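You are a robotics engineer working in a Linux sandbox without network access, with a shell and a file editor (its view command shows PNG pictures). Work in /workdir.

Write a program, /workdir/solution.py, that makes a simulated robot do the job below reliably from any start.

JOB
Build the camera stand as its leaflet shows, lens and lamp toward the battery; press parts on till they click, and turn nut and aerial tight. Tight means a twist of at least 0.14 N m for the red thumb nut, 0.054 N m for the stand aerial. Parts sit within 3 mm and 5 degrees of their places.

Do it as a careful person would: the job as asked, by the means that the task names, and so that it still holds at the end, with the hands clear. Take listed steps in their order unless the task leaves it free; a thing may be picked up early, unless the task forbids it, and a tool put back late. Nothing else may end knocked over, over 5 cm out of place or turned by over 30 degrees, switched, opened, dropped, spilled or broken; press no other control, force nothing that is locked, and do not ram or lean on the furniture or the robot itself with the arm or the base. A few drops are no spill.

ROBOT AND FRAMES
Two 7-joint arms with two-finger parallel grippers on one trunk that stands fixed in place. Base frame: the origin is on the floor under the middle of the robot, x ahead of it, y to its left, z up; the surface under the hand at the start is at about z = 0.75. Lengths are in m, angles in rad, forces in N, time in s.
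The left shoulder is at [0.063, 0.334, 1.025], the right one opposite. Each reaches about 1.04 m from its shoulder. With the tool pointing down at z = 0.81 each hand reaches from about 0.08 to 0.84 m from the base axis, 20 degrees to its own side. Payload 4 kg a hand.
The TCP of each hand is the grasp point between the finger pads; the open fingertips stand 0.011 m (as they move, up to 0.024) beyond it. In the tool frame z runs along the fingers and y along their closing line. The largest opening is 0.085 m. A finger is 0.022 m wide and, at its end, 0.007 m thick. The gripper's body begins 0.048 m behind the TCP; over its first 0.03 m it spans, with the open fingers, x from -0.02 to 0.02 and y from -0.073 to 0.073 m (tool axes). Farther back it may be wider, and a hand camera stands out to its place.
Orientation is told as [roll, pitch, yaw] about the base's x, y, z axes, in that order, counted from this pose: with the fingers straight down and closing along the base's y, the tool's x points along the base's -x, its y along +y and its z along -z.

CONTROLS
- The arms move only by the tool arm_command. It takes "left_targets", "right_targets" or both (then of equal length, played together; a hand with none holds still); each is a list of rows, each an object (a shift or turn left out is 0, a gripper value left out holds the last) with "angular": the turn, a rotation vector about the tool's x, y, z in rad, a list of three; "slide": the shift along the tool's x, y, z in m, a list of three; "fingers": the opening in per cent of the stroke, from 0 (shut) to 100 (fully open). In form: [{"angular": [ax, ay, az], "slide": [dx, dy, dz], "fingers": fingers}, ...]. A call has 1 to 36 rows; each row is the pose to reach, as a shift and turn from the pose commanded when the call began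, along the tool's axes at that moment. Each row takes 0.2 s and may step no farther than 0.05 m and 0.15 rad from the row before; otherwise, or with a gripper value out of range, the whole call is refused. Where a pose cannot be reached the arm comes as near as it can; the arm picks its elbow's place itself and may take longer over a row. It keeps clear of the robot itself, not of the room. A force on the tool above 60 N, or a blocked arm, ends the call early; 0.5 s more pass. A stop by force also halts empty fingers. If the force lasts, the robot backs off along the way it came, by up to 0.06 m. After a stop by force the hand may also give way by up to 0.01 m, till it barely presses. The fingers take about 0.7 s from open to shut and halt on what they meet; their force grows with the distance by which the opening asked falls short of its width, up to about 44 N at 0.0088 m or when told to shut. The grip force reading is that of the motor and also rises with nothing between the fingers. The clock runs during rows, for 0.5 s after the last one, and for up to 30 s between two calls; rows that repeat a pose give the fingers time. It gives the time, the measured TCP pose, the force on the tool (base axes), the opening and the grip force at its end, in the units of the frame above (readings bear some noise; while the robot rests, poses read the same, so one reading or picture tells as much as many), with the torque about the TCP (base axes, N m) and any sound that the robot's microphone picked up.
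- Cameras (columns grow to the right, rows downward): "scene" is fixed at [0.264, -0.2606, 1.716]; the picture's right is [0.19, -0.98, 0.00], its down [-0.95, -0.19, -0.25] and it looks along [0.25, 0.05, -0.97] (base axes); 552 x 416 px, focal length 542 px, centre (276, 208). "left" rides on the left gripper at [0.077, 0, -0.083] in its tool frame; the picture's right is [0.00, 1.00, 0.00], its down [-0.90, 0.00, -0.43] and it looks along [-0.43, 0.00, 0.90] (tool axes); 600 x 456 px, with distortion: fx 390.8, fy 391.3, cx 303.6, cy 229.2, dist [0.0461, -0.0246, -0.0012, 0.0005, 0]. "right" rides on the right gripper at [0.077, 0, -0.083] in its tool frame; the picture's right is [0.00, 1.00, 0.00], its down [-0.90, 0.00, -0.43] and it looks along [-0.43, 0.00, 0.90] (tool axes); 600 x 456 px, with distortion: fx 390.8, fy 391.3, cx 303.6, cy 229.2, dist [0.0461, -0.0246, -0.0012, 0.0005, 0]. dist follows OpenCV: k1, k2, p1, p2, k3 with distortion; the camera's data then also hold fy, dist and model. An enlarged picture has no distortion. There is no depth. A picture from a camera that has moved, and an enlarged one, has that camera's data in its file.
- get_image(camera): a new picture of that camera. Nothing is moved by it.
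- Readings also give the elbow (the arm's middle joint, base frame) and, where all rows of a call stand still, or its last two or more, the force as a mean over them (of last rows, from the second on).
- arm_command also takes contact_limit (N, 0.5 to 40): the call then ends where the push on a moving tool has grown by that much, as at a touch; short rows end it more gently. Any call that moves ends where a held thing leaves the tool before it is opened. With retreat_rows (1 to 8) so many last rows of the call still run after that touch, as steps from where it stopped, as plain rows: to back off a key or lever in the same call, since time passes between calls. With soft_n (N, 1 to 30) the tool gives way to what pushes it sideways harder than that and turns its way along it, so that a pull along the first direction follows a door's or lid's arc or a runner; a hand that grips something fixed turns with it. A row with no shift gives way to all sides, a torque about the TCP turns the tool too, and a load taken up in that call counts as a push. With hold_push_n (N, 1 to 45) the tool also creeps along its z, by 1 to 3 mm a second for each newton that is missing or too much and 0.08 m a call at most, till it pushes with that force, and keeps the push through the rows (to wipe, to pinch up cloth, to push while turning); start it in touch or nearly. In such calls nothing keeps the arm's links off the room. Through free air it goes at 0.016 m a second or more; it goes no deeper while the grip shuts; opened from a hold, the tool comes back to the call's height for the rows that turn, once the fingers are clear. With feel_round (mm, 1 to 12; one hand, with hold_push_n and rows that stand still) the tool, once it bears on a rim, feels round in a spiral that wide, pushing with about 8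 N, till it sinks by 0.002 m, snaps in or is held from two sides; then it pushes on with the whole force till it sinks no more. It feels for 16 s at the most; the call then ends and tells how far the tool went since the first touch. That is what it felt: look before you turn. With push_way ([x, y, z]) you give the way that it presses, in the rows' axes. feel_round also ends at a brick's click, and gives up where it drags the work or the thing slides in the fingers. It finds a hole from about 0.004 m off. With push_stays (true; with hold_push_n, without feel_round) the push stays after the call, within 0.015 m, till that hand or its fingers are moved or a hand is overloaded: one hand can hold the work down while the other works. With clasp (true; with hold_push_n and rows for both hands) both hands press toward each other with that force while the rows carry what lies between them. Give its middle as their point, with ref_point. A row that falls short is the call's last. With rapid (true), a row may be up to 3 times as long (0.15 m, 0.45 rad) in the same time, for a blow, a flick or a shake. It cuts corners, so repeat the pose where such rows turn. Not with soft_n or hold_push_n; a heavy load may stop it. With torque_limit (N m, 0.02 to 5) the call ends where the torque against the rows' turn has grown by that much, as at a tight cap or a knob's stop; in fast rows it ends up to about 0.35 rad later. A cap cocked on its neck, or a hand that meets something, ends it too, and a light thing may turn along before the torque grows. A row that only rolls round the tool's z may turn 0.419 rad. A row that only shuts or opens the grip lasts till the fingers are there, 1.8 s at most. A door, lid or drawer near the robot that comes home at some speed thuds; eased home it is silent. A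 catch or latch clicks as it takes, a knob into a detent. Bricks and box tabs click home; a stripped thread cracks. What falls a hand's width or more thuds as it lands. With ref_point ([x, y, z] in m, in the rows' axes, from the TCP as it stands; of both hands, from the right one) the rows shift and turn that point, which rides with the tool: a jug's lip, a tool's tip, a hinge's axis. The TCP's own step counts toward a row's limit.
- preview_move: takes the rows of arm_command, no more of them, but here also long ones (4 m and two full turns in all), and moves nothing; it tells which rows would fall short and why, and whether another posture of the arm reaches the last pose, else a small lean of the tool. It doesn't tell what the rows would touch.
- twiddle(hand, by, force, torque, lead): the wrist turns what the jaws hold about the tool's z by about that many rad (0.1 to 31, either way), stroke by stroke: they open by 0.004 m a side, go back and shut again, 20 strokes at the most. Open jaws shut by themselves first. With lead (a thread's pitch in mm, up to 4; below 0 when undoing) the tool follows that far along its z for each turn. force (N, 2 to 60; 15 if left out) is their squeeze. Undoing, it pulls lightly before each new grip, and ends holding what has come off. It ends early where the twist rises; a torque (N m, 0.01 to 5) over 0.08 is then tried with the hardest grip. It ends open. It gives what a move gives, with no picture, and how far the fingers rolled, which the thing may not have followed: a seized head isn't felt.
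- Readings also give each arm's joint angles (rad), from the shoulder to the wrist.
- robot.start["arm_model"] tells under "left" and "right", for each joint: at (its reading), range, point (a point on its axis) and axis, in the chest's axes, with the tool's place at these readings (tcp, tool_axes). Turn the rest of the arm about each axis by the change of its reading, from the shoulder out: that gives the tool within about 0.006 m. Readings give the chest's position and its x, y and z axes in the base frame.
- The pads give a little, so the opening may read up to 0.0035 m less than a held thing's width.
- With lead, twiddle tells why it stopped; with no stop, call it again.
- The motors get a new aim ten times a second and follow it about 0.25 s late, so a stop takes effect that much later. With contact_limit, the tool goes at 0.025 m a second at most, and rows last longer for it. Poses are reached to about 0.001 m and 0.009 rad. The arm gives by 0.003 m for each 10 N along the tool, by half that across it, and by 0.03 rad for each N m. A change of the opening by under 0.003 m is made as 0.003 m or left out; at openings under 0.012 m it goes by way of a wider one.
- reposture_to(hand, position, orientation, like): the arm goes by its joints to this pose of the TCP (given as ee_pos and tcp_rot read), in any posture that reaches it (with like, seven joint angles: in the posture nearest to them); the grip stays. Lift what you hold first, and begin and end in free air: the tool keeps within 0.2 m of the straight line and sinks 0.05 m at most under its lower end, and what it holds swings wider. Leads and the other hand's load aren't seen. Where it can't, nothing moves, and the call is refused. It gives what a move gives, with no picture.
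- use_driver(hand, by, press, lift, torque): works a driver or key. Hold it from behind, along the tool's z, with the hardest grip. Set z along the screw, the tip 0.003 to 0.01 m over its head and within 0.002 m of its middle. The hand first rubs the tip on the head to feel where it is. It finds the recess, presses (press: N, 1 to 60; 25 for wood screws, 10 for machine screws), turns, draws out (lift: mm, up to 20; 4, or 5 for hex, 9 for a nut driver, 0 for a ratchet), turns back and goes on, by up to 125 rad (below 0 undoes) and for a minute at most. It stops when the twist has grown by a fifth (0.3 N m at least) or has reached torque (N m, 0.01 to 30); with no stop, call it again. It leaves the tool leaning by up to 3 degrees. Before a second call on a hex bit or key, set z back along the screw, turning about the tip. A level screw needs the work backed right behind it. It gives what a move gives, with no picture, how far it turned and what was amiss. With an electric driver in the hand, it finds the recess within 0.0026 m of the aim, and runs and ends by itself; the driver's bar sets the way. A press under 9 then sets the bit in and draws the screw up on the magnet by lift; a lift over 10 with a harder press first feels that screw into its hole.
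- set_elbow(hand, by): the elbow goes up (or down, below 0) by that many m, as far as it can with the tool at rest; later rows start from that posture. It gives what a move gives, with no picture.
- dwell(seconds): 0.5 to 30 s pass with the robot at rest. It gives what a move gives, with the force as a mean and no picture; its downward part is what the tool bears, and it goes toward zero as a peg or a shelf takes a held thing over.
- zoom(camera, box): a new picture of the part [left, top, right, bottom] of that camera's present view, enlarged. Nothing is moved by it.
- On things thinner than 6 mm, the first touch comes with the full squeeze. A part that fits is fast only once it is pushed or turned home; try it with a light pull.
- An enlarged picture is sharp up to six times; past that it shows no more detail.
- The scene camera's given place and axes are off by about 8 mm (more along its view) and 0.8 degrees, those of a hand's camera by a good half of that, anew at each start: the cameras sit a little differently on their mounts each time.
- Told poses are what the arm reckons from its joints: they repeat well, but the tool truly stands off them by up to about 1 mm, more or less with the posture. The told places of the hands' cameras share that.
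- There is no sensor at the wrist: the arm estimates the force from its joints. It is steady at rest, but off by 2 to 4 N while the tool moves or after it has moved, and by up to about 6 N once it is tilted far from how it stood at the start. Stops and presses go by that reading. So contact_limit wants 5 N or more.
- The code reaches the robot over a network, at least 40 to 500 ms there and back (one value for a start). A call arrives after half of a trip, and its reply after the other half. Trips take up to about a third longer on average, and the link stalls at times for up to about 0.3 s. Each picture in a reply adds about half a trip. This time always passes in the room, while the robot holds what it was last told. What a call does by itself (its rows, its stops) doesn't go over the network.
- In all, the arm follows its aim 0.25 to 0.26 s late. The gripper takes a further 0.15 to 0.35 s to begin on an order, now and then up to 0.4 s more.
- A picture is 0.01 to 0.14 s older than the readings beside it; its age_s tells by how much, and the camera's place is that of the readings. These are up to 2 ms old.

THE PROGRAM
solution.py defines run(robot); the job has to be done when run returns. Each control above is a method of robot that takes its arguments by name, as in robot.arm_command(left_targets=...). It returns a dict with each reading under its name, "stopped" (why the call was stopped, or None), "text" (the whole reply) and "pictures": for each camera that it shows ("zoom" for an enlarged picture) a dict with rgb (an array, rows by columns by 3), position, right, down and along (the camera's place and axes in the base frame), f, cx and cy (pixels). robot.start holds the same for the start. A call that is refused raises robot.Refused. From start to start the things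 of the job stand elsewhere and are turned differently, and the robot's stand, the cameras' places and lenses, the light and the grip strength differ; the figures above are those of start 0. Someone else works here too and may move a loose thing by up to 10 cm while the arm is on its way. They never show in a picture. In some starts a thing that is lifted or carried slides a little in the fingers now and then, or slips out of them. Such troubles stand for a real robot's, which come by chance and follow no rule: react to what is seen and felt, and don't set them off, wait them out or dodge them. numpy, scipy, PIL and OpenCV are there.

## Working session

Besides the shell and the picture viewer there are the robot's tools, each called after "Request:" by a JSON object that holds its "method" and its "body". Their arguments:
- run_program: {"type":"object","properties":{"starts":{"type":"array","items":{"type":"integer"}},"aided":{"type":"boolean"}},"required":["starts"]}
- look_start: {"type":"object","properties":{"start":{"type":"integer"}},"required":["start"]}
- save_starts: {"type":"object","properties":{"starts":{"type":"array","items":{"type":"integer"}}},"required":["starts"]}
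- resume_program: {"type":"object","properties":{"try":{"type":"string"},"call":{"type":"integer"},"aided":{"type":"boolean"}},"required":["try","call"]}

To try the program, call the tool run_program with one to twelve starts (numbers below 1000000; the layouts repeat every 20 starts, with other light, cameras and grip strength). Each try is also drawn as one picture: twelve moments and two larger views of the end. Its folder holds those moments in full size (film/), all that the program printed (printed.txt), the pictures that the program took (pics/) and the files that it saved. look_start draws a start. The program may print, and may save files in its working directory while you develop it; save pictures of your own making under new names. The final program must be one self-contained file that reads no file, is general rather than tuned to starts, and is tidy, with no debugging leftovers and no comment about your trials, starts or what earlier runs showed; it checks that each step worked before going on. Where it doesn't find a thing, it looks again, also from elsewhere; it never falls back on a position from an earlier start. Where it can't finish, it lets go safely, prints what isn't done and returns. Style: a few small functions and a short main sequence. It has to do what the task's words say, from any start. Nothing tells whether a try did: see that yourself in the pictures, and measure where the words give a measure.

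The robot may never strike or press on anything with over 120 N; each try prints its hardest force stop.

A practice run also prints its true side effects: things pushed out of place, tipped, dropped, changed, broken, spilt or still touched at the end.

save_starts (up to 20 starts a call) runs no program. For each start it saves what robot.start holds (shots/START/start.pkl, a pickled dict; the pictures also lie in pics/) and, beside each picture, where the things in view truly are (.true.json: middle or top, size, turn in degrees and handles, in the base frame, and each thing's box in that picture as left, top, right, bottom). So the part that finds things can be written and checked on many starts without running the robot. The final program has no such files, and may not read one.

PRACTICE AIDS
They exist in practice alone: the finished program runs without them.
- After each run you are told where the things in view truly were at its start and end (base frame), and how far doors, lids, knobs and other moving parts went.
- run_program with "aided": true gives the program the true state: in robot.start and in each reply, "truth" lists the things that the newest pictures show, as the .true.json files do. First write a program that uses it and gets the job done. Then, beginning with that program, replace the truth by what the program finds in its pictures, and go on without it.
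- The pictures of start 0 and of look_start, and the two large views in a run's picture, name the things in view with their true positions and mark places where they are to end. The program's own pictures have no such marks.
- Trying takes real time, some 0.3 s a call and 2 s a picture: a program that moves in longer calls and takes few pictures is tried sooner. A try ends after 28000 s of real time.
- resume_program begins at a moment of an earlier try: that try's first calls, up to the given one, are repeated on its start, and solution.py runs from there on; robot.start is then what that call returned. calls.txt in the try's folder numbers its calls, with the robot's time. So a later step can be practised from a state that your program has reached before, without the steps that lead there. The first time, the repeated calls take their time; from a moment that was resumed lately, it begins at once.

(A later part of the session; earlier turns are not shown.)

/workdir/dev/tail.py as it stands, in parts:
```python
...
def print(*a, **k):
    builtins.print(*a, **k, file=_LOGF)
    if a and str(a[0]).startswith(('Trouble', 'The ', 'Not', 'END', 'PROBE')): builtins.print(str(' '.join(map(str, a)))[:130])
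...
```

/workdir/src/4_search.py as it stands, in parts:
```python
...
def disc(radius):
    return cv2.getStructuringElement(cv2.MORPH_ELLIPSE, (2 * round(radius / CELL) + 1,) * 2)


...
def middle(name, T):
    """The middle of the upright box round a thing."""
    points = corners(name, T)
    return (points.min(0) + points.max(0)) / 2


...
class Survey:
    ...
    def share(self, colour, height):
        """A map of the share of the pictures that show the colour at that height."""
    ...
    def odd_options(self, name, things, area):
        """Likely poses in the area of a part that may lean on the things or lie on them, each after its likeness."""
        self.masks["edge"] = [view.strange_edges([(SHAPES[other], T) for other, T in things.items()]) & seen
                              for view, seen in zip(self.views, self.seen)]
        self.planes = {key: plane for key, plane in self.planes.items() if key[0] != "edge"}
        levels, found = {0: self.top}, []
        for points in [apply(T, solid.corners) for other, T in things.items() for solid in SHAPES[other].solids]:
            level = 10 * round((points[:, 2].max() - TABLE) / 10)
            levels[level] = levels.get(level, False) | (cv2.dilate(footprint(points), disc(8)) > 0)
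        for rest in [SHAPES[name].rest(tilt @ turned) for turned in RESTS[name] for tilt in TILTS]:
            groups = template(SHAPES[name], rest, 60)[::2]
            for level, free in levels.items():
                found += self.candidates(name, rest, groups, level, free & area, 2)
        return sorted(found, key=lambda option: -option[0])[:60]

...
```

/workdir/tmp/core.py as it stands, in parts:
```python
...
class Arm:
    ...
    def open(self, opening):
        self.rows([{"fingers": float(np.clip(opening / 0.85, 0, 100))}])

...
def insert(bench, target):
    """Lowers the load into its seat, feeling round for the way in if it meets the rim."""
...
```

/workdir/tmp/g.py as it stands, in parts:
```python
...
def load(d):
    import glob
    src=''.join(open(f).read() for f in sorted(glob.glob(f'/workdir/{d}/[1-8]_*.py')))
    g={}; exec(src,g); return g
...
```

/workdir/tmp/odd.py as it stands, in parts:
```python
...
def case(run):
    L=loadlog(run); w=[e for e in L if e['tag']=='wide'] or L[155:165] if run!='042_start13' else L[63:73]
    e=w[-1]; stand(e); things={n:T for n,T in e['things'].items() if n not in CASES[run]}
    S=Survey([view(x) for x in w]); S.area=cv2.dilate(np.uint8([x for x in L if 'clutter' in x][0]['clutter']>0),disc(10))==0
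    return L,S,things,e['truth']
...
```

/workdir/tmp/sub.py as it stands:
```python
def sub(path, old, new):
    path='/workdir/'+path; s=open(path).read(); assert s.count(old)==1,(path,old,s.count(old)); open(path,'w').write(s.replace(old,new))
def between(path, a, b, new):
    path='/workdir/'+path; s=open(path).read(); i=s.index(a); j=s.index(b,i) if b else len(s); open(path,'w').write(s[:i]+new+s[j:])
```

View /workdir/tmp/a.png

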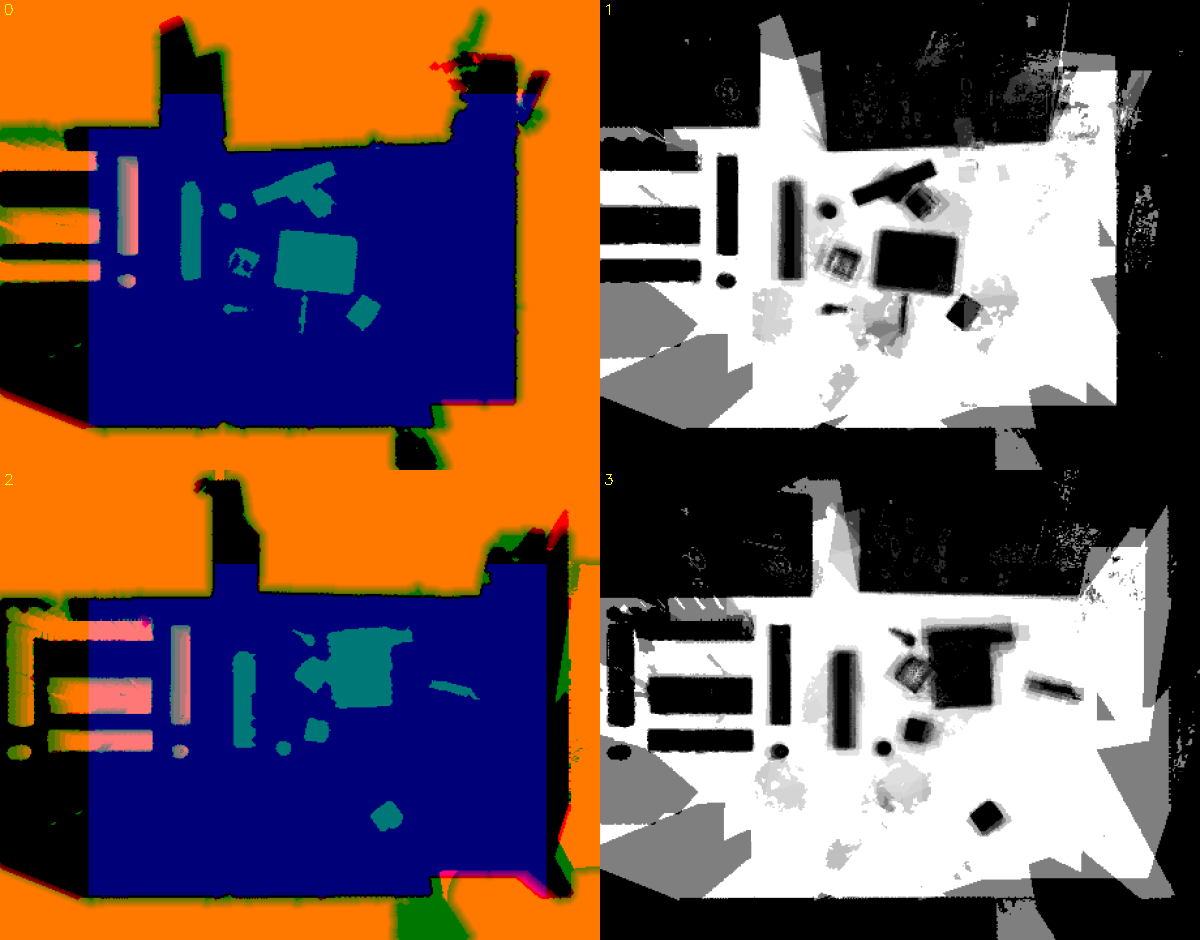

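```bash
cd /workdir && cat > tmp/ed.py <<'EOF'
from sub import *
sub('src/4_search.py', '''        self.planes = {key: plane for key, plane in self.planes.items() if key[0] != "edge"}
''', '''        for height in range(0, 240, 3):
            self.planes.pop(("edge", height), None)
            self.share("edge", height)[~area] = 0
''')
sub('tmp/odd.py', "disc(10))==0", "disc(15))==0")
EOF
cd tmp && python3 ed.py && cd .. && export ONLY=bridge,lamp,aerial && (OMP_NUM_THREADS=1 timeout 560 python3 tmp/odd.py 043_start0 043_start2 > tmp/o1.txt 2>&1 &  OMP_NUM_THREADS=1 timeout 560 python3 tmp/odd.py 043_start9 043_start12 > tmp/o2.txt 2>&1; wait); sed 's/array//g' tmp/o1.txt tmp/o2.txt; cat > tmp/o3.py <<'EOF'
import sys; sys.path.insert(0,'/workdir/tmp')
from odd import *
for run in ('043_start0','043_start2','043_start12'):
  for name in ('bridge','lamp','aerial'):
    things,res=pickle.load(open(f'/workdir/tmp/odd_{run}.pkl','rb'))[name]
    print(run,name,[(tuple(middle(name,r[4]).round().astype(int).tolist()),round(float(r[2]),2)) for r in res[:60:14]])
EOF
python3 tmp/o3.py
```

```text
043_start0 bridge t 28+6 best (([0.32, 0.64, 0.26]), ([483.08, 166.2 ])) | good 0 []
043_start0 lamp t 55+10 best (([0.24, 0.39, 0.37]), ([10.78, 48.61])) | good 0 []
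043_start0 aerial t 15+6 best (([0.63, 0.69, 0.84]), ([ 1.06, -0.39])) | good 9 (0, 0, ([0.63, 0.69, 0.84]))
043_start2 lamp t 45+10 best (([0.27, 0.39, 0.48]), ([ 5.2, 11.3])) | good 0 []
043_start2 bridge t 24+7 best (([0.4 , 0.68, 0.35]), ([0.55, 1.1 ])) | good 3 (0, 49, ([0.4 , 0.68, 0.35]))
043_start2 aerial t 14+8 best (([0.46, 0.57, 0.65]), ([0.95, 0.53])) | good 1 (0, 11, ([0.46, 0.57, 0.65]))
043_start9 bridge t 30+9 best (([0.6 , 0.71, 0.7 ]), ([ 0.92, -0.26])) | good 12 (0, 0, ([0.6 , 0.71, 0.7 ]))
043_start9 lamp t 64+11 best (([0.51, 0.68, 0.55]), ([0.81, 0.31])) | good 12 (0, 4, ([0.51, 0.68, 0.55]))
043_start12 aerial t 14+5 best (([0.46, 0.58, 0.63], dtype=float32), ([1.17, 0.49])) | good 1 (0, 0, ([0.46, 0.58, 0.63], dtype=float32))
043_start12 bridge t 26+9 best (([0.44, 0.65, 0.45]), ([2.09, 1.34])) | good 4 (0, 0, ([0.44, 0.65, 0.45]))
043_start12 lamp t 54+10 best (([0.46, 0.53, 0.75]), ([ 1.53, -0.87])) | good 10 (0, 0, ([0.46, 0.53, 0.75]))
043_start0 bridge [((715, -658, 810), 0.3), ((556, -316, 776), 0.27), ((210, -282, 791), 0.26), ((538, -318, 790), 0.25), ((612, -265, 806), 0.24)]
043_start0 lamp [((482, -310, 776), 0.44), ((485, -312, 796), 0.37), ((482, -300, 796), 0.36), ((480, -302, 781), 0.34), ((495, -176, 780), 0.34)]
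043_start0 aerial [((395, -284, 756), 0.84), ((511, -172, 772), 0.57), ((652, -314, 760), 0.53), ((654, -315, 760), 0.51), ((512, -172, 767), 0.49)]
043_start2 bridge [((670, -410, 784), 0.42), ((678, -408, 764), 0.38), ((672, -405, 774), 0.36), ((675, -408, 764), 0.35), ((672, -410, 774), 0.34)]
043_start2 lamp [((604, -302, 779), 0.49), ((607, -300, 779), 0.45), ((652, -418, 778), 0.44), ((593, -309, 787), 0.43), ((604, -307, 786), 0.42)]
043_start2 aerial [((598, -315, 787), 0.76), ((610, -297, 787), 0.64), ((617, -300, 781), 0.61), ((600, -288, 785), 0.59), ((604, -290, 781), 0.57)]
043_start12 bridge [((470, -160, 759), 0.45), ((463, -170, 776), 0.36), ((474, -174, 777), 0.33), ((477, -170, 770), 0.31), ((465, -168, 790), 0.3)]
043_start12 lamp [((578, -153, 775), 0.75), ((575, -156, 781), 0.49), ((573, -150, 780), 0.46), ((578, -155, 781), 0.44), ((445, -255, 781), 0.42)]
043_start12 aerial [((515, -290, 787), 0.63), ((451, -159, 756), 0.59), ((563, -147, 785), 0.56), ((575, -146, 776), 0.54), ((558, -143, 787), 0.52)]
```

```bash
cd /workdir && ls && wc -l src/* && cat src/1_geometry.py src/2_shapes.py
```

```text
dev
mk.sh
pics
runs
shots
solution.py
src
src_old
src_old2
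src_old3
src_old4
start0
tmp
   71 src/1_geometry.py
  126 src/2_shapes.py
  170 src/3_sight.py
  229 src/4_search.py
  181 src/5_arm.py
  209 src/6_plan.py
  201 src/7_bench.py
  340 src/8_job.py
 1527 total
import collections
import functools
import itertools
import random

import cv2
import numpy as np
from scipy import ndimage
from scipy.spatial.transform import Rotation

# ---------------------------------------------------------------- geometry
# Poses are 4 x 4 matrices. Lengths are in millimetres throughout; only the calls to the robot use metres.

TABLE = 750.0
inv = np.linalg.inv


def pose(shift=(0, 0, 0), turn=(0, 0, 0)):
    T = np.eye(4)
    T[:3, :3] = cv2.Rodrigues(np.array(turn, float))[0]
    T[:3, 3] = shift
    return T


def at(x=0.0, y=0.0, z=0.0):
    return pose((x, y, z))


def rx(degrees):
    return pose(turn=(np.radians(degrees), 0, 0))


def ry(degrees):
    return pose(turn=(0, np.radians(degrees), 0))


def rz(degrees):
    return pose(turn=(0, 0, np.radians(degrees)))


def turn_of(T):
    return Rotation.from_matrix(T[:3, :3]).as_rotvec()


def apply(T, points):
    """The points (n x 3) as seen from outside the frame T, or outside each of a stack of frames."""
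    return points @ np.swapaxes(T[..., :3, :3], -1, -2) + T[..., None, :3, 3]


def unit(v):
    return v / np.maximum(np.linalg.norm(v, axis=-1, keepdims=True), 1e-12)


def gap(A, B):
    """The distance (mm) and the angle (degrees) between two poses."""
    return np.linalg.norm(A[:3, 3] - B[:3, 3]), np.degrees(np.linalg.norm(turn_of(inv(A) @ B)))


def wrap(angle):
    return (angle + np.pi) % (2 * np.pi) - np.pi


def heading(T):
    """The compass direction (rad) of a tool's closing line."""
    return np.arctan2(-T[0, 1], T[1, 1])


HERE = np.eye(4)
DOWN = ry(180)


# ---------------------------------------------------------------- shapes

def rect(width, depth):
    return np.array([[1, -1], [1, 1], [-1, 1], [-1, -1]]) * [width / 2, depth / 2]


def ring(diameter, sides=24):
    angles = (np.arange(sides) + 0.5) * 2 * np.pi / sides
    return np.c_[np.cos(angles), np.sin(angles)] * diameter / 2


class Solid:
    """A convex body between a lower and an upper outline. A very thin one is a mark drawn on a face."""

    def __init__(self, lower, upper, z0, z1, colour, place, bevel=0.0):
        self.moved = lambda T: Solid(lower, upper, z0, z1, colour, T @ place, bevel)
        count = len(lower)
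        low, high = apply(place, np.c_[lower, [z0] * count]), apply(place, np.c_[upper, [z1] * count])
        next_low, next_high = np.roll(low, -1, 0), np.roll(high, -1, 0)
        up, side = np.tile(place[:3, 2], (count, 1)), unit(np.cross(next_low - low, high - low))
        self.flat, self.colour, self.bevel, self.corners = z1 - z0 < 1, colour, bevel, np.r_[low, high]
        self.normals = np.r_[side, up[:1], -up[:1]]
        self.offsets = (self.normals * np.r_[low, high[:1], low[:1]]).sum(1)
        self.edges = [(high, next_high, up, up, True)] if self.flat else [
            (high, next_high, side, up, count < 13 or side[0] @ up[0] < 0.3),
            (low, next_low, side, -up, count < 13 or side[0] @ up[0] > -0.3),
            (low, high, np.roll(side, 1, 0), side, count < 9)]

    def entry(self, points, rays):
        """How far each ray runs until it enters the body; infinity where it misses."""
        rate = rays @ self.normals.T + 1e-9
        run = (self.offsets - 0.05 - points @ self.normals.T) / rate
        enter, leave = np.where(rate < 0, run, -1e4).max(1), np.where(rate >= 0, run, 1e4).min(1)
        return np.where(leave > np.maximum(enter, 0.2), enter, np.inf)


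def box(width, depth, z0, z1, colour=None, place=HERE, bevel=0.7):
    return Solid(rect(width, depth), rect(width, depth), z0, z1, colour, place, bevel)


def rod(lower, upper, z0, z1, colour=None, place=HERE, sides=24):
    return Solid(ring(lower, sides), ring(upper, sides), z0, z1, colour, place)


def mark(outline, place, colour=None):
    return Solid(outline, outline, -0.5, 0.06, colour, place)


class Shape:
    """Solids and marks, with sample points along all their edges."""

    def __init__(self, *pieces, spacing=1.5):
        self.pieces = pieces
        self.solids = [piece for piece in pieces if not piece.flat]
        self.corners = np.vstack([solid.corners for solid in self.solids])
        self.middle = (self.corners.min(0) + self.corners.max(0)) / 2
        samples = []
        for piece in pieces:
            for starts, ends, first, second, sharp in piece.edges:
                for a, b, n1, n2 in zip(starts, ends, first, second):
                    count = max(1, int(np.linalg.norm(b - a) / spacing))
                    samples += [np.r_[a + (i + 0.5) / count * (b - a), unit(b - a), n1, n2, piece.bevel, sharp]
                                for i in range(count)]
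        self.samples = np.array(samples)

    def hides(self, points, eye):
        rays, reach = unit(eye - points), np.linalg.norm(eye - points, axis=1)
        return np.any([solid.entry(points, rays) < reach for solid in self.solids], axis=0)

    def contour(self, eye):
        """The edge points that show from the eye, and the edges' directions there."""
        points, along, n1, n2, bevel, sharp = np.split(self.samples, [3, 6, 9, 12, 13], axis=1)
        rays = unit(eye - points)
        front1, front2 = (rays * n1).sum(1) > 0, (rays * n2).sum(1) > 0
        rim = front1 != front2
        shown = rim | (front1 & front2 & (sharp[:, 0] > 0))
        shown[shown] = ~self.hides(points[shown], eye)
        out, across = n1 + n2, unit(np.cross(rays, along))
        across *= np.sign((across * out).sum(1))[:, None]
        rounded = points + bevel * (np.where(rim[:, None], across, unit(out)) - out)
        return rounded[shown], along[shown]

    def rest(self, turned):
        """The pose of the shape, turned so, with its middle over the origin and its lowest point at z = 0."""
        corners = apply(turned, self.corners)
        low, high = corners.min(0), corners.max(0)
        return at(-(low[0] + high[0]) / 2, -(low[1] + high[1]) / 2, -low[2]) @ turned

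    def from_above(self, T, places):
        """The height and colour that the shape, at pose T, shows over each of the places (n x 2)."""
        starts = apply(inv(T), np.c_[places, np.full(len(places), 2000.0)])
        runs = np.array([piece.entry(starts, np.tile(-T[2, :3], (len(places), 1))) for piece in self.pieces])
        return 2000 - runs.min(0), np.array([piece.colour for piece in self.pieces])[runs.argmin(0)]


# Each part stands upright in its own frame: the origin is in its underside and its front looks along -y.
FRONT, BACK = rx(90), rx(-90)
SHAPES = {
    "foot": Shape(box(100, 60, 0, 1.2), box(150, 110, 1.2, 20, "dark", bevel=3),
                  box(36, 36, 20, 40, "dark", at(0, 20)), mark(rect(27.5, 27.5), at(0, 20, 40), "dark"),
                  box(48.8, 24.8, 20, 36, "dark", at(0, -36)), mark(rect(43.5, 19.6), at(0, -36, 36), "dark"),
                  rod(5.6, 5.6, 20, 27.6, None, at(58, -36)), spacing=2.5),
    "battery": Shape(box(40, 16, 0, 48, "blue", bevel=1), mark(rect(32, 20.4), at(0, -8, 31.8) @ FRONT, "light"),
                     mark(rect(32, 20.4), at(0, 8, 31.8) @ BACK, "light")),
    "aerial": Shape(rod(12.6, 12.6, 0, 12, None), rod(12.3, 12.7, 12, 31, "dark"), rod(12.7, 8.7, 31, 71, "dark"),
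                    rod(8.7, 7, 71, 74.7, "dark")),
    "column": Shape(box(24, 24, 0, 85, "light"), box(14, 14, 85, 94, "light"), rod(6, 6, 94, 109, "light")),
    "bridge": Shape(box(164, 30, 0, 10, "dark"), mark(rect(14.7, 14.7), at(0, 0, 10)),
                    box(17.6, 10.4, 10, 18.7, "light", at(-58)), box(17.6, 10.4, 10, 18.7, "light", at(58))),
    "nut": Shape(rod(17.5, 17.5, 0, 3.4, "red"), rod(26.6, 26.6, 3.4, 14, "red", sides=12),
                 mark(ring(6.6), at(0, 0, 14)), spacing=1),
    "camera": Shape(box(42, 30, 0, 10, "white"), box(42, 30, 10, 32, "white"), box(42, 30, 32, 48, "white"),
                    rod(24.7, 24.7, 0, 7, "dark", at(0, -15, 27) @ FRONT),
                    mark(ring(4.3), at(0, 0, 47.9)), mark(ring(6.7), at(13, 6, 48), "dark"),
                    mark(rect(19.5, 12), rx(180), "dark")),
    "lamp": Shape(box(50, 32.8, 0, 11, "dark", at(0, -4.4), bevel=1), box(50, 24, 11, 51.7, "dark", bevel=1),
                  *[box(3.4, 8.8, 11, 46, "dark", at(x, -16.4), bevel=0.5) for x in (-23.2, 23.2)],
                  *[box(4.4, 3.3, 11, 44, "dark", at(x, -19), bevel=0.5) for x in (-19.3, 19.3)],
                  mark(rect(38, 34), at(0, -12.2, 31.7) @ FRONT), mark(rect(19.5, 12), rx(180), "dark")),
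    "filter": Shape(box(41.9, 4.2, 0, 53.7, "orange", bevel=0.5)),
    "microphone": Shape(rod(3.4, 3.4, 1, 14, None), rod(13, 13, 14, 40, "light"), rod(14, 20.8, 40, 43.2, "dark"),
                        rod(20.8, 20.8, 43.2, 56.4, "dark"), rod(20.8, 16, 56.4, 59.6, "dark"), spacing=1),
    "rack": Shape(box(180, 40, 0, 20, "light"), spacing=3),
}
```

```bash
cd /workdir && cat src/3_sight.py src/4_search.py
```

```text
# ---------------------------------------------------------------- pictures

MOUNT = at(77.5, -0.9, -83.5) @ ry(-25.47) @ rz(90)


def fingertip(opening):
    """How far the fingertips stand beyond the TCP."""
    return np.sqrt(57.0 ** 2 - (opening / 2 - 5.5) ** 2) - 32.5


def hand_boxes(opening):
    """The hand as boxes in the tool frame: width, depth, lowest z, highest z, and x, y of the middle."""
    tip, half = fingertip(opening), opening / 2
    boxes = [(40, 84, -100, -48, 0, 0), (76, 76, -260, -98, 0, 0), (24, 38, -118, -81, -44, 0),
             (36, 32, -113, -83, 79, 0), (40, 90, -162, -141, 57, 0), (110, 110, -360, -260, 0, 0)]
    for side in (-1, 1):
        boxes += [(22, 7, tip - 38, tip, 0, side * (half + 3.5)), (20, 7, tip - 42, tip - 6, 0, side * (half + 10.5)),
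                  (30, 31, tip - 60, tip - 39, 0, side * (half + 16.5)), (40, 50, -90, tip - 60, 0, side * 49)]
    return boxes


class View:
    """A picture from the hand camera, free of distortion. `correction` takes the told camera pose to the true one."""

    correction = HERE

    def __init__(self, picture, opening):
        self.rgb, self.f, self.centre = picture["rgb"], picture["f"], np.array([picture["cx"], picture["cy"]])
        if "dist" in picture:
            lens = np.array([[self.f, 0, picture["cx"]], [0, picture["fy"], picture["cy"]], [0, 0, 1]])
            ideal = np.array([[self.f, 0, picture["cx"]], [0, self.f, picture["cy"]], [0, 0, 1]])
            maps = cv2.initUndistortRectifyMap(lens, np.array(picture["dist"]), None, ideal,
                                               self.rgb.shape[1::-1], cv2.CV_32FC1)
            self.rgb = cv2.remap(self.rgb, *maps, cv2.INTER_LINEAR, borderMode=cv2.BORDER_REPLICATE)
        axes = Rotation.from_matrix(np.array([picture["right"], picture["down"], picture["along"]]).T)
        self.told = pose(1000 * np.array(picture["position"]), axes.as_rotvec())
        self.tool = self.told @ inv(MOUNT)
        self.tone = cv2.GaussianBlur(np.log(self.rgb.astype(np.float32) + 25), (0, 0), 0.8)
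        self.fingers = Shape(*[box(w + 2, d + 2, z0, z1 + 1, place=at(x, y))
                               for w, d, z0, z1, x, y in hand_boxes(opening)[6:]], spacing=1e3)

    @property
    def camera(self):
        return self.told @ View.correction

    def pixels(self, seen):
        """Where points given in the camera's frame fall in the picture."""
        return self.centre + self.f * seen[..., :2] / np.maximum(seen[..., 2:], 1)

    def apart(self, points, others):
        """How far (mm) the points seem to lie from the others at the most, across the line of sight."""
        seen, moved = apply(inv(self.camera), points), apply(inv(self.camera), others)
        return np.linalg.norm(np.cross(unit(seen), moved), axis=1).max()

    def within(self, pixels):
        return ((pixels > 3) & (pixels < np.array(self.rgb.shape[1::-1]) - 4)).all(-1)

    def unhidden(self, load):
        """An image that is 0 where the fingers or their load (points in the tool frame) are in the way, else 1."""
        image = np.ones(self.rgb.shape[:2], np.uint8)
        for points in [solid.corners for solid in self.fingers.solids] + [*load]:
            outline = cv2.convexHull(self.pixels(apply(inv(MOUNT @ View.correction), points)).astype(np.int32))
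            cv2.fillConvexPoly(image, outline, 0)
        return cv2.erode(image, np.ones((15, 15), np.uint8))

    def strange_edges(self, known):
        """An image that is 1 near those edges that none of the known shapes, each with its pose, accounts for."""
        edges = cv2.Canny(np.uint8(100 * (self.tone - 3.2)), 14, 28, L2gradient=True) // 255
        for shape, T in known:
            points = shape.contour((inv(T) @ self.camera)[:3, 3])[0]
            for pixel in self.pixels(apply(inv(self.camera) @ T, points)):
                cv2.circle(edges, np.int32(pixel.round()), 2, 0, -1)
        return cv2.dilate(edges, disc(5))

    def nearest_edges(self, pixels, normals, reach):
        """For each pixel the offset of the likeliest edge along its normal, and that edge's contrast."""
        steps = np.arange(-reach - 2, reach + 3)
        profile = 0
        for aside in (-2, 0, 2):
            line = (pixels + aside * normals[:, ::-1] * [1, -1])[:, None] + steps[:, None] * normals[:, None]
            profile = profile + cv2.remap(self.tone, line.astype(np.float32), None, cv2.INTER_LINEAR,
                                          borderMode=cv2.BORDER_REPLICATE) / 3
        slope, steps = np.linalg.norm(profile[:, 2:] - profile[:, :-2], axis=2), steps[2:-2]
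        before, here, after = slope[:, :-2], slope[:, 1:-1], slope[:, 2:]
        merit = np.where((here >= before) & (here > after), here / (here + 0.15), 0) * np.exp(-(steps / reach) ** 2)
        best = np.arange(len(pixels)), merit.argmax(1)
        bend = np.minimum(before[best] - 2 * here[best] + after[best], -1e-6)
        offsets = steps[best[1]] + np.clip((before[best] - after[best]) / bend / 2, -0.5, 0.5)
        return offsets, np.where(merit[best] > 0, here[best], 0)

    def match(self, shape, T, reach, blockers=()):
        """Pairs the shape's contour with edges in the picture up to `reach` mm off.

        Gives the contour points (camera frame), the way each is measured, how far off it is (mm) and the contrast.
        """
        camera = self.camera
        points, along = shape.contour((inv(T) @ camera)[:3, 3])
        into = inv(camera) @ T
        seen = apply(into, points)
        shown = self.within(self.pixels(seen))
        for other, place in [(self.fingers, self.tool), *blockers]:
            eye = (inv(place) @ camera)[:3, 3]
            shown[shown] = ~other.hides(apply(inv(place) @ T, points[shown]), eye)
        if not shown.any():
            return np.zeros((0, 3)), np.zeros((0, 3)), np.zeros(0), np.zeros(0)
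        seen, along = seen[shown], along[shown] @ into[:3, :3].T
        normals = unit(self.pixels(seen + 0.1 * along) - self.pixels(seen))[:, ::-1] * [1, -1]
        scale = self.f / seen[:, 2]
        offsets, contrast = self.nearest_edges(self.pixels(seen), normals, max(2, round(reach * scale.mean())))
        ways = np.c_[normals, -(normals * seen[:, :2]).sum(1) / seen[:, 2]]
        return seen, ways, offsets / scale, contrast


ON_TABLE = (30, 30, 0.01, 0.01, 0.01, 500)
ANYHOW = (30, 30, 30, 500, 500, 500)
IN_HAND = (6, 0.3, 6, 3, 150, 3)
IN_SEAT = (1, 1, 4, 15, 15, 30)
FROM_AFAR = (8, 6, 4, 3, 2, 1.5)
FINE = (3, 2, 1.5, 1, 0.7, 0.7)
COARSE = (6, 4) + FINE


def fit(views, shape, T, freedom=ON_TABLE, frame=None, reaches=FINE, blockers=(), calibrate=False):
    """Moves the pose T until the shape's contour lies on the edges in all views.

    `freedom` is how far it may be expected to shift (mm) and turn (mrad) along the axes of `frame`.
    With `calibrate` the camera's place on the hand is fitted too. Gives the pose and the share of contour found.
    """
    frame = pose(T[:3, 3]) if frame is None else frame
    stiffness = np.diag(0.2 / np.r_[freedom, (5, 5, 5, 8, 8, 8) if calibrate else [1e-6] * 6] ** 2)
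    first, mounted, total, found = T, View.correction, np.zeros(12), 0.0
    for reach in reaches:
        slopes, misses, contrasts = [], [], []
        for view in views:
            seen, ways, off, contrast = view.match(shape, T, reach, blockers)
            into = inv(frame) @ view.camera
            local, local_ways = apply(into, seen), ways @ into[:3, :3].T
            slopes.append(np.c_[local_ways, np.cross(local, local_ways) / 1000, -ways, -np.cross(seen, ways) / 1000])
            misses.append(off)
            contrasts.append(contrast)
        J, miss, contrast = np.vstack(slopes), np.concatenate(misses), np.concatenate(contrasts)
        if len(miss) < 30:
            return first, 0.0
        step = np.zeros(12)
        for _ in range(5):
            weight = (contrast / (contrast + 0.1)) ** 2 / (1 + (3 * (miss - J @ step) / reach) ** 2) ** 2
            step = np.linalg.solve(J.T @ (J * weight[:, None]) + stiffness, J.T @ (weight * miss) - stiffness @ total)
        total += step
        T = frame @ pose(total[:3], total[3:6] / 1000) @ inv(frame) @ first
        if calibrate:
            View.correction = mounted @ pose(total[6:9], total[9:] / 1000)
        found = np.mean(np.minimum(contrast / 0.08, 1) ** 2 * (np.abs(miss - J @ step) < 0.6 * reach))
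    return T, found


def best_fit(views, shape, guesses, *arguments, **options):
    return max((fit(views, shape, guess, *arguments, **options) for guess in guesses), key=lambda result: result[1])


def held_pose(view, shape, T, pads):
    """The pose of a part that was at T between the pads and may have slid down or swung since, and the share found."""
    T, found = fit([view], shape, T, IN_HAND, pads, COARSE)
    for turns in ((0, 7, -7, 15, -15), (25, -25, 40, -40, 60, -60), (0, 7, -7, 15, -15)):
        if found < 0.8:
            guesses = [at(z=-drop) @ pads @ ry(turn) @ inv(pads) @ T for turn in turns for drop in (-4, 0, 4, 9, 15)]
            other, share = best_fit([view], shape, guesses, IN_HAND, pads, COARSE)
            T, found = (other, share) if share > found + 0.1 else (T, found)
    return T, found


# ---------------------------------------------------------------- finding things

CELL, CORNER, MAP = 2.5, np.array([100.0, -850.0]), (360, 460)
PLACES = CORNER + CELL * np.moveaxis(np.indices(MAP), 0, -1)
WORKPLACE = (np.abs(PLACES - [500, -310]) < [320, 440]).all(-1)

# The least and the most brightness, red over green and green over blue (logarithms), against the table top.
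COLOURS = {
    "wood": ((-1.1, -0.08, -0.22), (0.6, 0.08, 0.22)),
    "dark": ((-4.0, -0.27, -0.65), (-0.1, -0.03, -0.2)),
    "light": ((-0.6, -0.27, -0.65), (2.0, -0.05, -0.27)),
    "white": ((0.0, -0.27, -0.65), (2.0, -0.05, -0.3)),
    "blue": ((-4.0, -2.0, -2.0), (2.0, -0.21, -0.58)),
    "red": ((-4.0, 0.5, -1.0), (2.0, 3.0, 1.0)),
    "orange": ((-1.3, 0.12, -0.1), (2.0, 0.45, 2.0)),
}
# How each thing can lie, the likeliest way first, and after what turn (degrees) an upright thing looks the same.
SIDES = [rx(90), HERE, rx(-90), ry(90), ry(-90), rx(180)]
RESTS = {
    "stand": [HERE], "rack": [HERE], "bridge": [HERE, rx(180), rx(90)], "battery": [rx(90), HERE, ry(90), rx(180)],
    "camera": SIDES, "lamp": SIDES, "nut": [HERE, rx(180), ry(90)], "column": [HERE, ry(90)],
    "microphone": [ry(82), rx(180)], "filter": [HERE, rx(90)], "aerial": [HERE, ry(90)],
}
SAME_AFTER = {"rack": 180, "bridge": 180, "filter": 180, "battery": 180, "column": 90, "nut": 30, "aerial": 30,
              "microphone": 30}
IN_RACK = {"filter": 4.0, "aerial": 4.0}
# A part that has fallen may lean on something.
TILTS = [rz(way) @ ry(tilt) @ rz(-way) for tilt, step in ((0, 360), (14, 60), (28, 36), (42, 30))
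         for way in range(0, 360, step)]


def cells(points):
    """The map's row and column under each point."""
    index = np.clip(np.round((points[..., :2] - CORNER) / CELL).astype(int), 0, np.array(MAP) - 1)
    return index[..., 0], index[..., 1]


def disc(radius):
    return cv2.getStructuringElement(cv2.MORPH_ELLIPSE, (2 * round(radius / CELL) + 1,) * 2)


def footprint(points):
    """A map that is 1 inside the points' outline."""
    outline = cv2.convexHull(np.stack(cells(points)[::-1], -1).astype(np.int32))
    return cv2.fillConvexPoly(np.zeros(MAP, np.uint8), outline, 1)


def corners(name, T):
    return apply(T, SHAPES[name].corners)


def middle(name, T):
    """The middle of the upright box round a thing."""
    points = corners(name, T)
    return (points.min(0) + points.max(0)) / 2


def rests(name):
    return [SHAPES[name].rest(turned) for turned in RESTS[name]]


def alternatives(name, T):
    """All the ways in which a thing may lie where it seems to lie, square to the pose T."""
    level = T[:3, np.abs(T[2, :3]).argmin()]
    spot = pose((*middle(name, T)[:2], TABLE), (0, 0, np.arctan2(level[1], level[0])))
    found = [T]
    for rest, yaw in itertools.product(rests(name), (0, 90, 180, 270)):
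        if not any(alike(name, spot @ rz(yaw) @ rest, other) for other in found):
            found.append(spot @ rz(yaw) @ rest)
    return found


def alike(name, A, B):
    """Whether a thing looks the same in both attitudes."""
    between, period = inv(A) @ B, SAME_AFTER.get(name, 360)
    return between[2, 2] > 0.9 and abs((np.degrees(heading(between)) + period / 2) % period - period / 2) < 20


def turned_like(name, T, like):
    """Of the poses in which an upright thing looks the same as in T, the one that is turned most like `like`."""
    turns = range(0, 360, SAME_AFTER.get(name, 360) if T[2, 2] > 0.9 else 360)
    return min((T @ rz(turn) for turn in turns), key=lambda other: gap(other, like)[1])


def blockers(name, T, things):
    """The other things that may hide some of a thing, as shapes with their poses."""
    return [(SHAPES[other], place) for other, place in things.items()
            if other != name and np.linalg.norm(middle(other, place)[:2] - middle(name, T)[:2]) < 130]


def template(shape, T, count=110):
    """Points with the colours that they should show: on the upper side of a shape, round it, and on its edges."""
    span = np.abs(apply(T, shape.corners)[:, :2]).max() + 8
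    places = np.stack(np.meshgrid(*[np.arange(-span, span)] * 2), -1)
    heights, colours = [grid.reshape(places.shape[:2]) for grid in shape.from_above(T, places.reshape(-1, 2))]
    depth = ndimage.distance_transform_edt(heights > 0)
    inner = (depth > min(2.5, 0.6 * depth.max())) & np.isin(colours, list(COLOURS))
    outer = np.abs(ndimage.distance_transform_edt(heights <= 0) - 5) < 1
    nearest = tuple(ndimage.distance_transform_edt(~inner, return_distances=False, return_indices=True))
    points, colours = np.dstack([places, heights[nearest] - 1.5]), colours[nearest]
    edges = apply(T, shape.contour(apply(inv(T), np.array([[0, 0, 2000]]))[0])[0])
    groups = [zip(points[inner], colours[inner]), [(p, f"no {c}") for p, c in zip(points[outer], colours[outer])],
              [(point, "edge") for point in edges]]
    return [random.Random(0).sample(group, min(count, len(group))) for group in map(list, groups)]


class Survey:
    """Pictures of the table from several sides, laid over each other in level planes.

    `covered` is where no table top shows, `beyond` the wide part of that: the leaflet and what lies off the table.
    """

    def __init__(self, views, load=(), beyond=True):
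        self.views, self.planes = views, {}
        self.seen, tones = [view.unhidden(load) for view in views], []
        for view, seen in zip(views, self.seen):
            red, green, blue = cv2.split(np.log(cv2.GaussianBlur(view.rgb.astype(np.float32), (0, 0), 0.7) + 6))
            tones.append(cv2.merge([green, red - green, green - blue]) * seen[..., None])
        centre = (np.abs(PLACES - [460, -300]) < [220, 280]).all(-1)
        laid = np.vstack([self.lay(view, tone, 0)[centre] for view, tone in zip(views, tones)])
        table = np.median(laid[laid[:, 0] > 0], axis=0)
        self.masks = {name: [cv2.inRange(tone - table, *limits) & seen for tone, seen in zip(tones, self.seen)]
                      for name, limits in COLOURS.items()}
        patches = ndimage.label(ndimage.binary_opening(self.share("wood", 0) > 0.3, iterations=2))[0]
        self.covered = patches != np.bincount(patches[patches > 0], minlength=2).argmax()
        wide = cv2.morphologyEx(self.covered.astype(np.uint8), cv2.MORPH_OPEN, disc(75))
        self.beyond = ndimage.binary_dilation(wide, np.ones((3, 3)), 10, self.covered) & beyond
        self.top = WORKPLACE & ~ndimage.binary_dilation(self.beyond, iterations=2)

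    @staticmethod
    def lay(view, image, height):
        """The image as it falls on the map at that height above the table."""
        lens = np.array([[view.f, 0, view.centre[0]], [0, view.f, view.centre[1]], [0, 0, 1]])
        grid = np.array([[0, CELL, CORNER[0]], [CELL, 0, CORNER[1]], [0, 0, TABLE + height], [0, 0, 1]])
        return cv2.warpPerspective(image, lens @ inv(view.camera)[:3] @ grid, MAP[::-1],
                                   flags=cv2.INTER_NEAREST | cv2.WARP_INVERSE_MAP)

    def share(self, colour, height):
        """A map of the share of the pictures that show the colour at that height."""
        height = 3 * round(height / 3)
        if (colour, height) not in self.planes and colour.startswith("no "):
            self.planes[colour, height] = (1 - self.share(colour[3:], height) + self.share("wood", height)) / 2
        if (colour, height) not in self.planes:
            shown, seen = [sum(self.lay(view, image, height) for view, image in zip(self.views, images))
                           for images in (self.masks[colour], self.seen)]
            self.planes[colour, height] = (shown / np.maximum(seen, 2)).astype(np.float32)
        return self.planes[colour, height]

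    def likeness(self, groups, places, yaws, level):
        """How well (0 to 1) the pictures suit a template at each of the places, turned by its yaw, at that level."""
        cos, sin, likeness = np.cos(yaws), np.sin(yaws), 1
        for group in groups:
            lacking = [1 - self.share(colour, level + z)[cells(places + np.c_[cos * x - sin * y, sin * x + cos * y])]
                       for (x, y, z), colour in group]
            likeness = likeness * (1 - np.sqrt(np.mean(np.square(lacking), axis=0)))
        return likeness

    def candidates(self, name, rest, groups, level, free, count):
        """The likeliest poses of a thing that rests so, somewhere on the free cells, each after its likeness."""
        central, found = sorted(groups[0], key=lambda item: np.linalg.norm(item[0][:2]))[:5], []
        plausible = np.mean([self.share(colour, level + point[2]) for point, colour in central], axis=0) > 0.2
        period = SAME_AFTER.get(name, 360) if abs(rest[2, 2]) > 0.99 else 360
        turns, spots = np.radians(np.arange(0, period, 10)), PLACES[free & plausible]
        places, yaws = np.repeat(spots, len(turns), axis=0), np.tile(turns, len(spots))
        best = np.argsort(-self.likeness([group[:10] for group in groups], places, yaws, level))[:330 * count]
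        places, yaws = np.repeat(places[best], 3, axis=0), (yaws[best, None] + np.radians([-3.3, 0, 3.3])).ravel()
        scores = self.likeness(groups, places, yaws, level)
        while len(found) < count and scores.max(initial=0) > 0.04:
            best = scores.argmax()
            found.append((scores[best], pose((*places[best], TABLE + level), (0, 0, yaws[best])) @ rest))
            alike = np.abs((np.degrees(yaws - yaws[best]) + period / 2) % period - period / 2) < max(period / 5, 16)
            scores[alike & (np.linalg.norm(places - places[best], axis=1) < 30)] = 0
        return found

    def options(self, name, things):
        """Likely poses of a thing that rests on the table or in the rack, each after its likeness."""
        taken = {other: footprint(corners(other, T)) > 0 for other, T in things.items()}
        ways = [(rest, 0, self.top & ~np.any([*taken.values()], axis=0)) for rest in rests(name)]
        if name in IN_RACK and "rack" in things:
            ways.insert(0, (ways[0][0], IN_RACK[name], taken["rack"]))
        found = [(likeness * (0.75 if rank else 1), T) for rank, (rest, level, free) in enumerate(ways) for likeness, T
                 in self.candidates(name, rest, template(SHAPES[name], rest)[:2], level, free, 3 if rank else 12)]
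        return [option for option in found if option[0] > max(0.11, 0.6 * max(likeness for likeness, _ in found))]

    def odd_options(self, name, things, area):
        """Likely poses in the area of a part that may lean on the things or lie on them, each after its likeness."""
        self.masks["edge"] = [view.strange_edges([(SHAPES[other], T) for other, T in things.items()]) & seen
                              for view, seen in zip(self.views, self.seen)]
        for height in range(0, 240, 3):
            self.planes.pop(("edge", height), None)
            self.share("edge", height)[~area] = 0
        levels, found = {0: self.top}, []
        for points in [apply(T, solid.corners) for other, T in things.items() for solid in SHAPES[other].solids]:
            level = 10 * round((points[:, 2].max() - TABLE) / 10)
            levels[level] = levels.get(level, False) | (cv2.dilate(footprint(points), disc(8)) > 0)
        for rest in [SHAPES[name].rest(tilt @ turned) for turned in RESTS[name] for tilt in TILTS]:
            groups = template(SHAPES[name], rest, 60)[::2]
            for level, free in levels.items():
                found += self.candidates(name, rest, groups, level, free & area, 2)
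        return sorted(found, key=lambda option: -option[0])[:60]

    def find(self, name, things, last=None):
        """The pose of a thing among the other things, or None. Its `last` pose is tried with the rest."""
        best, best_merit = None, 0.22
        for likeness, T in self.options(name, things) + ([] if last is None else [(0.35, last)]):
            T, found = fit(self.views, SHAPES[name], T, reaches=FROM_AFAR, blockers=blockers(name, T, things))
            if found * np.sqrt(likeness) > best_merit:
                best, best_merit = T, found * np.sqrt(likeness)
        return best

    def right_edge(self):
        """The y of the table's right edge, behind which a wall stands."""
        rows = (PLACES[:, 0, 0] > 300) & (PLACES[:, 0, 0] < 650)
        return CORNER[1] + CELL * np.percentile(self.covered[rows].argmin(1), 30)

    def clutter(self, things):
        """A map of how high everything else stands. What is wide counts as a leaflet that leans back."""
        standing = self.covered.astype(np.uint8)
        for name, T in things.items():
            standing[cv2.dilate(footprint(corners(name, T)), disc(25 if name == "stand" else 10)) > 0] = 0
        standing = cv2.morphologyEx(standing, cv2.MORPH_OPEN, disc(5)) > 0
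        heights = np.zeros(MAP, np.float32)
        for height in range(12, 130, 9):
            heights[standing] = height
            standing &= self.share("wood", height) < 0.1
        slope = np.minimum(12 + 1.55 * CELL * ndimage.distance_transform_edt(self.beyond), 280)
        return np.where(self.beyond, slope, heights).astype(np.float32)
```

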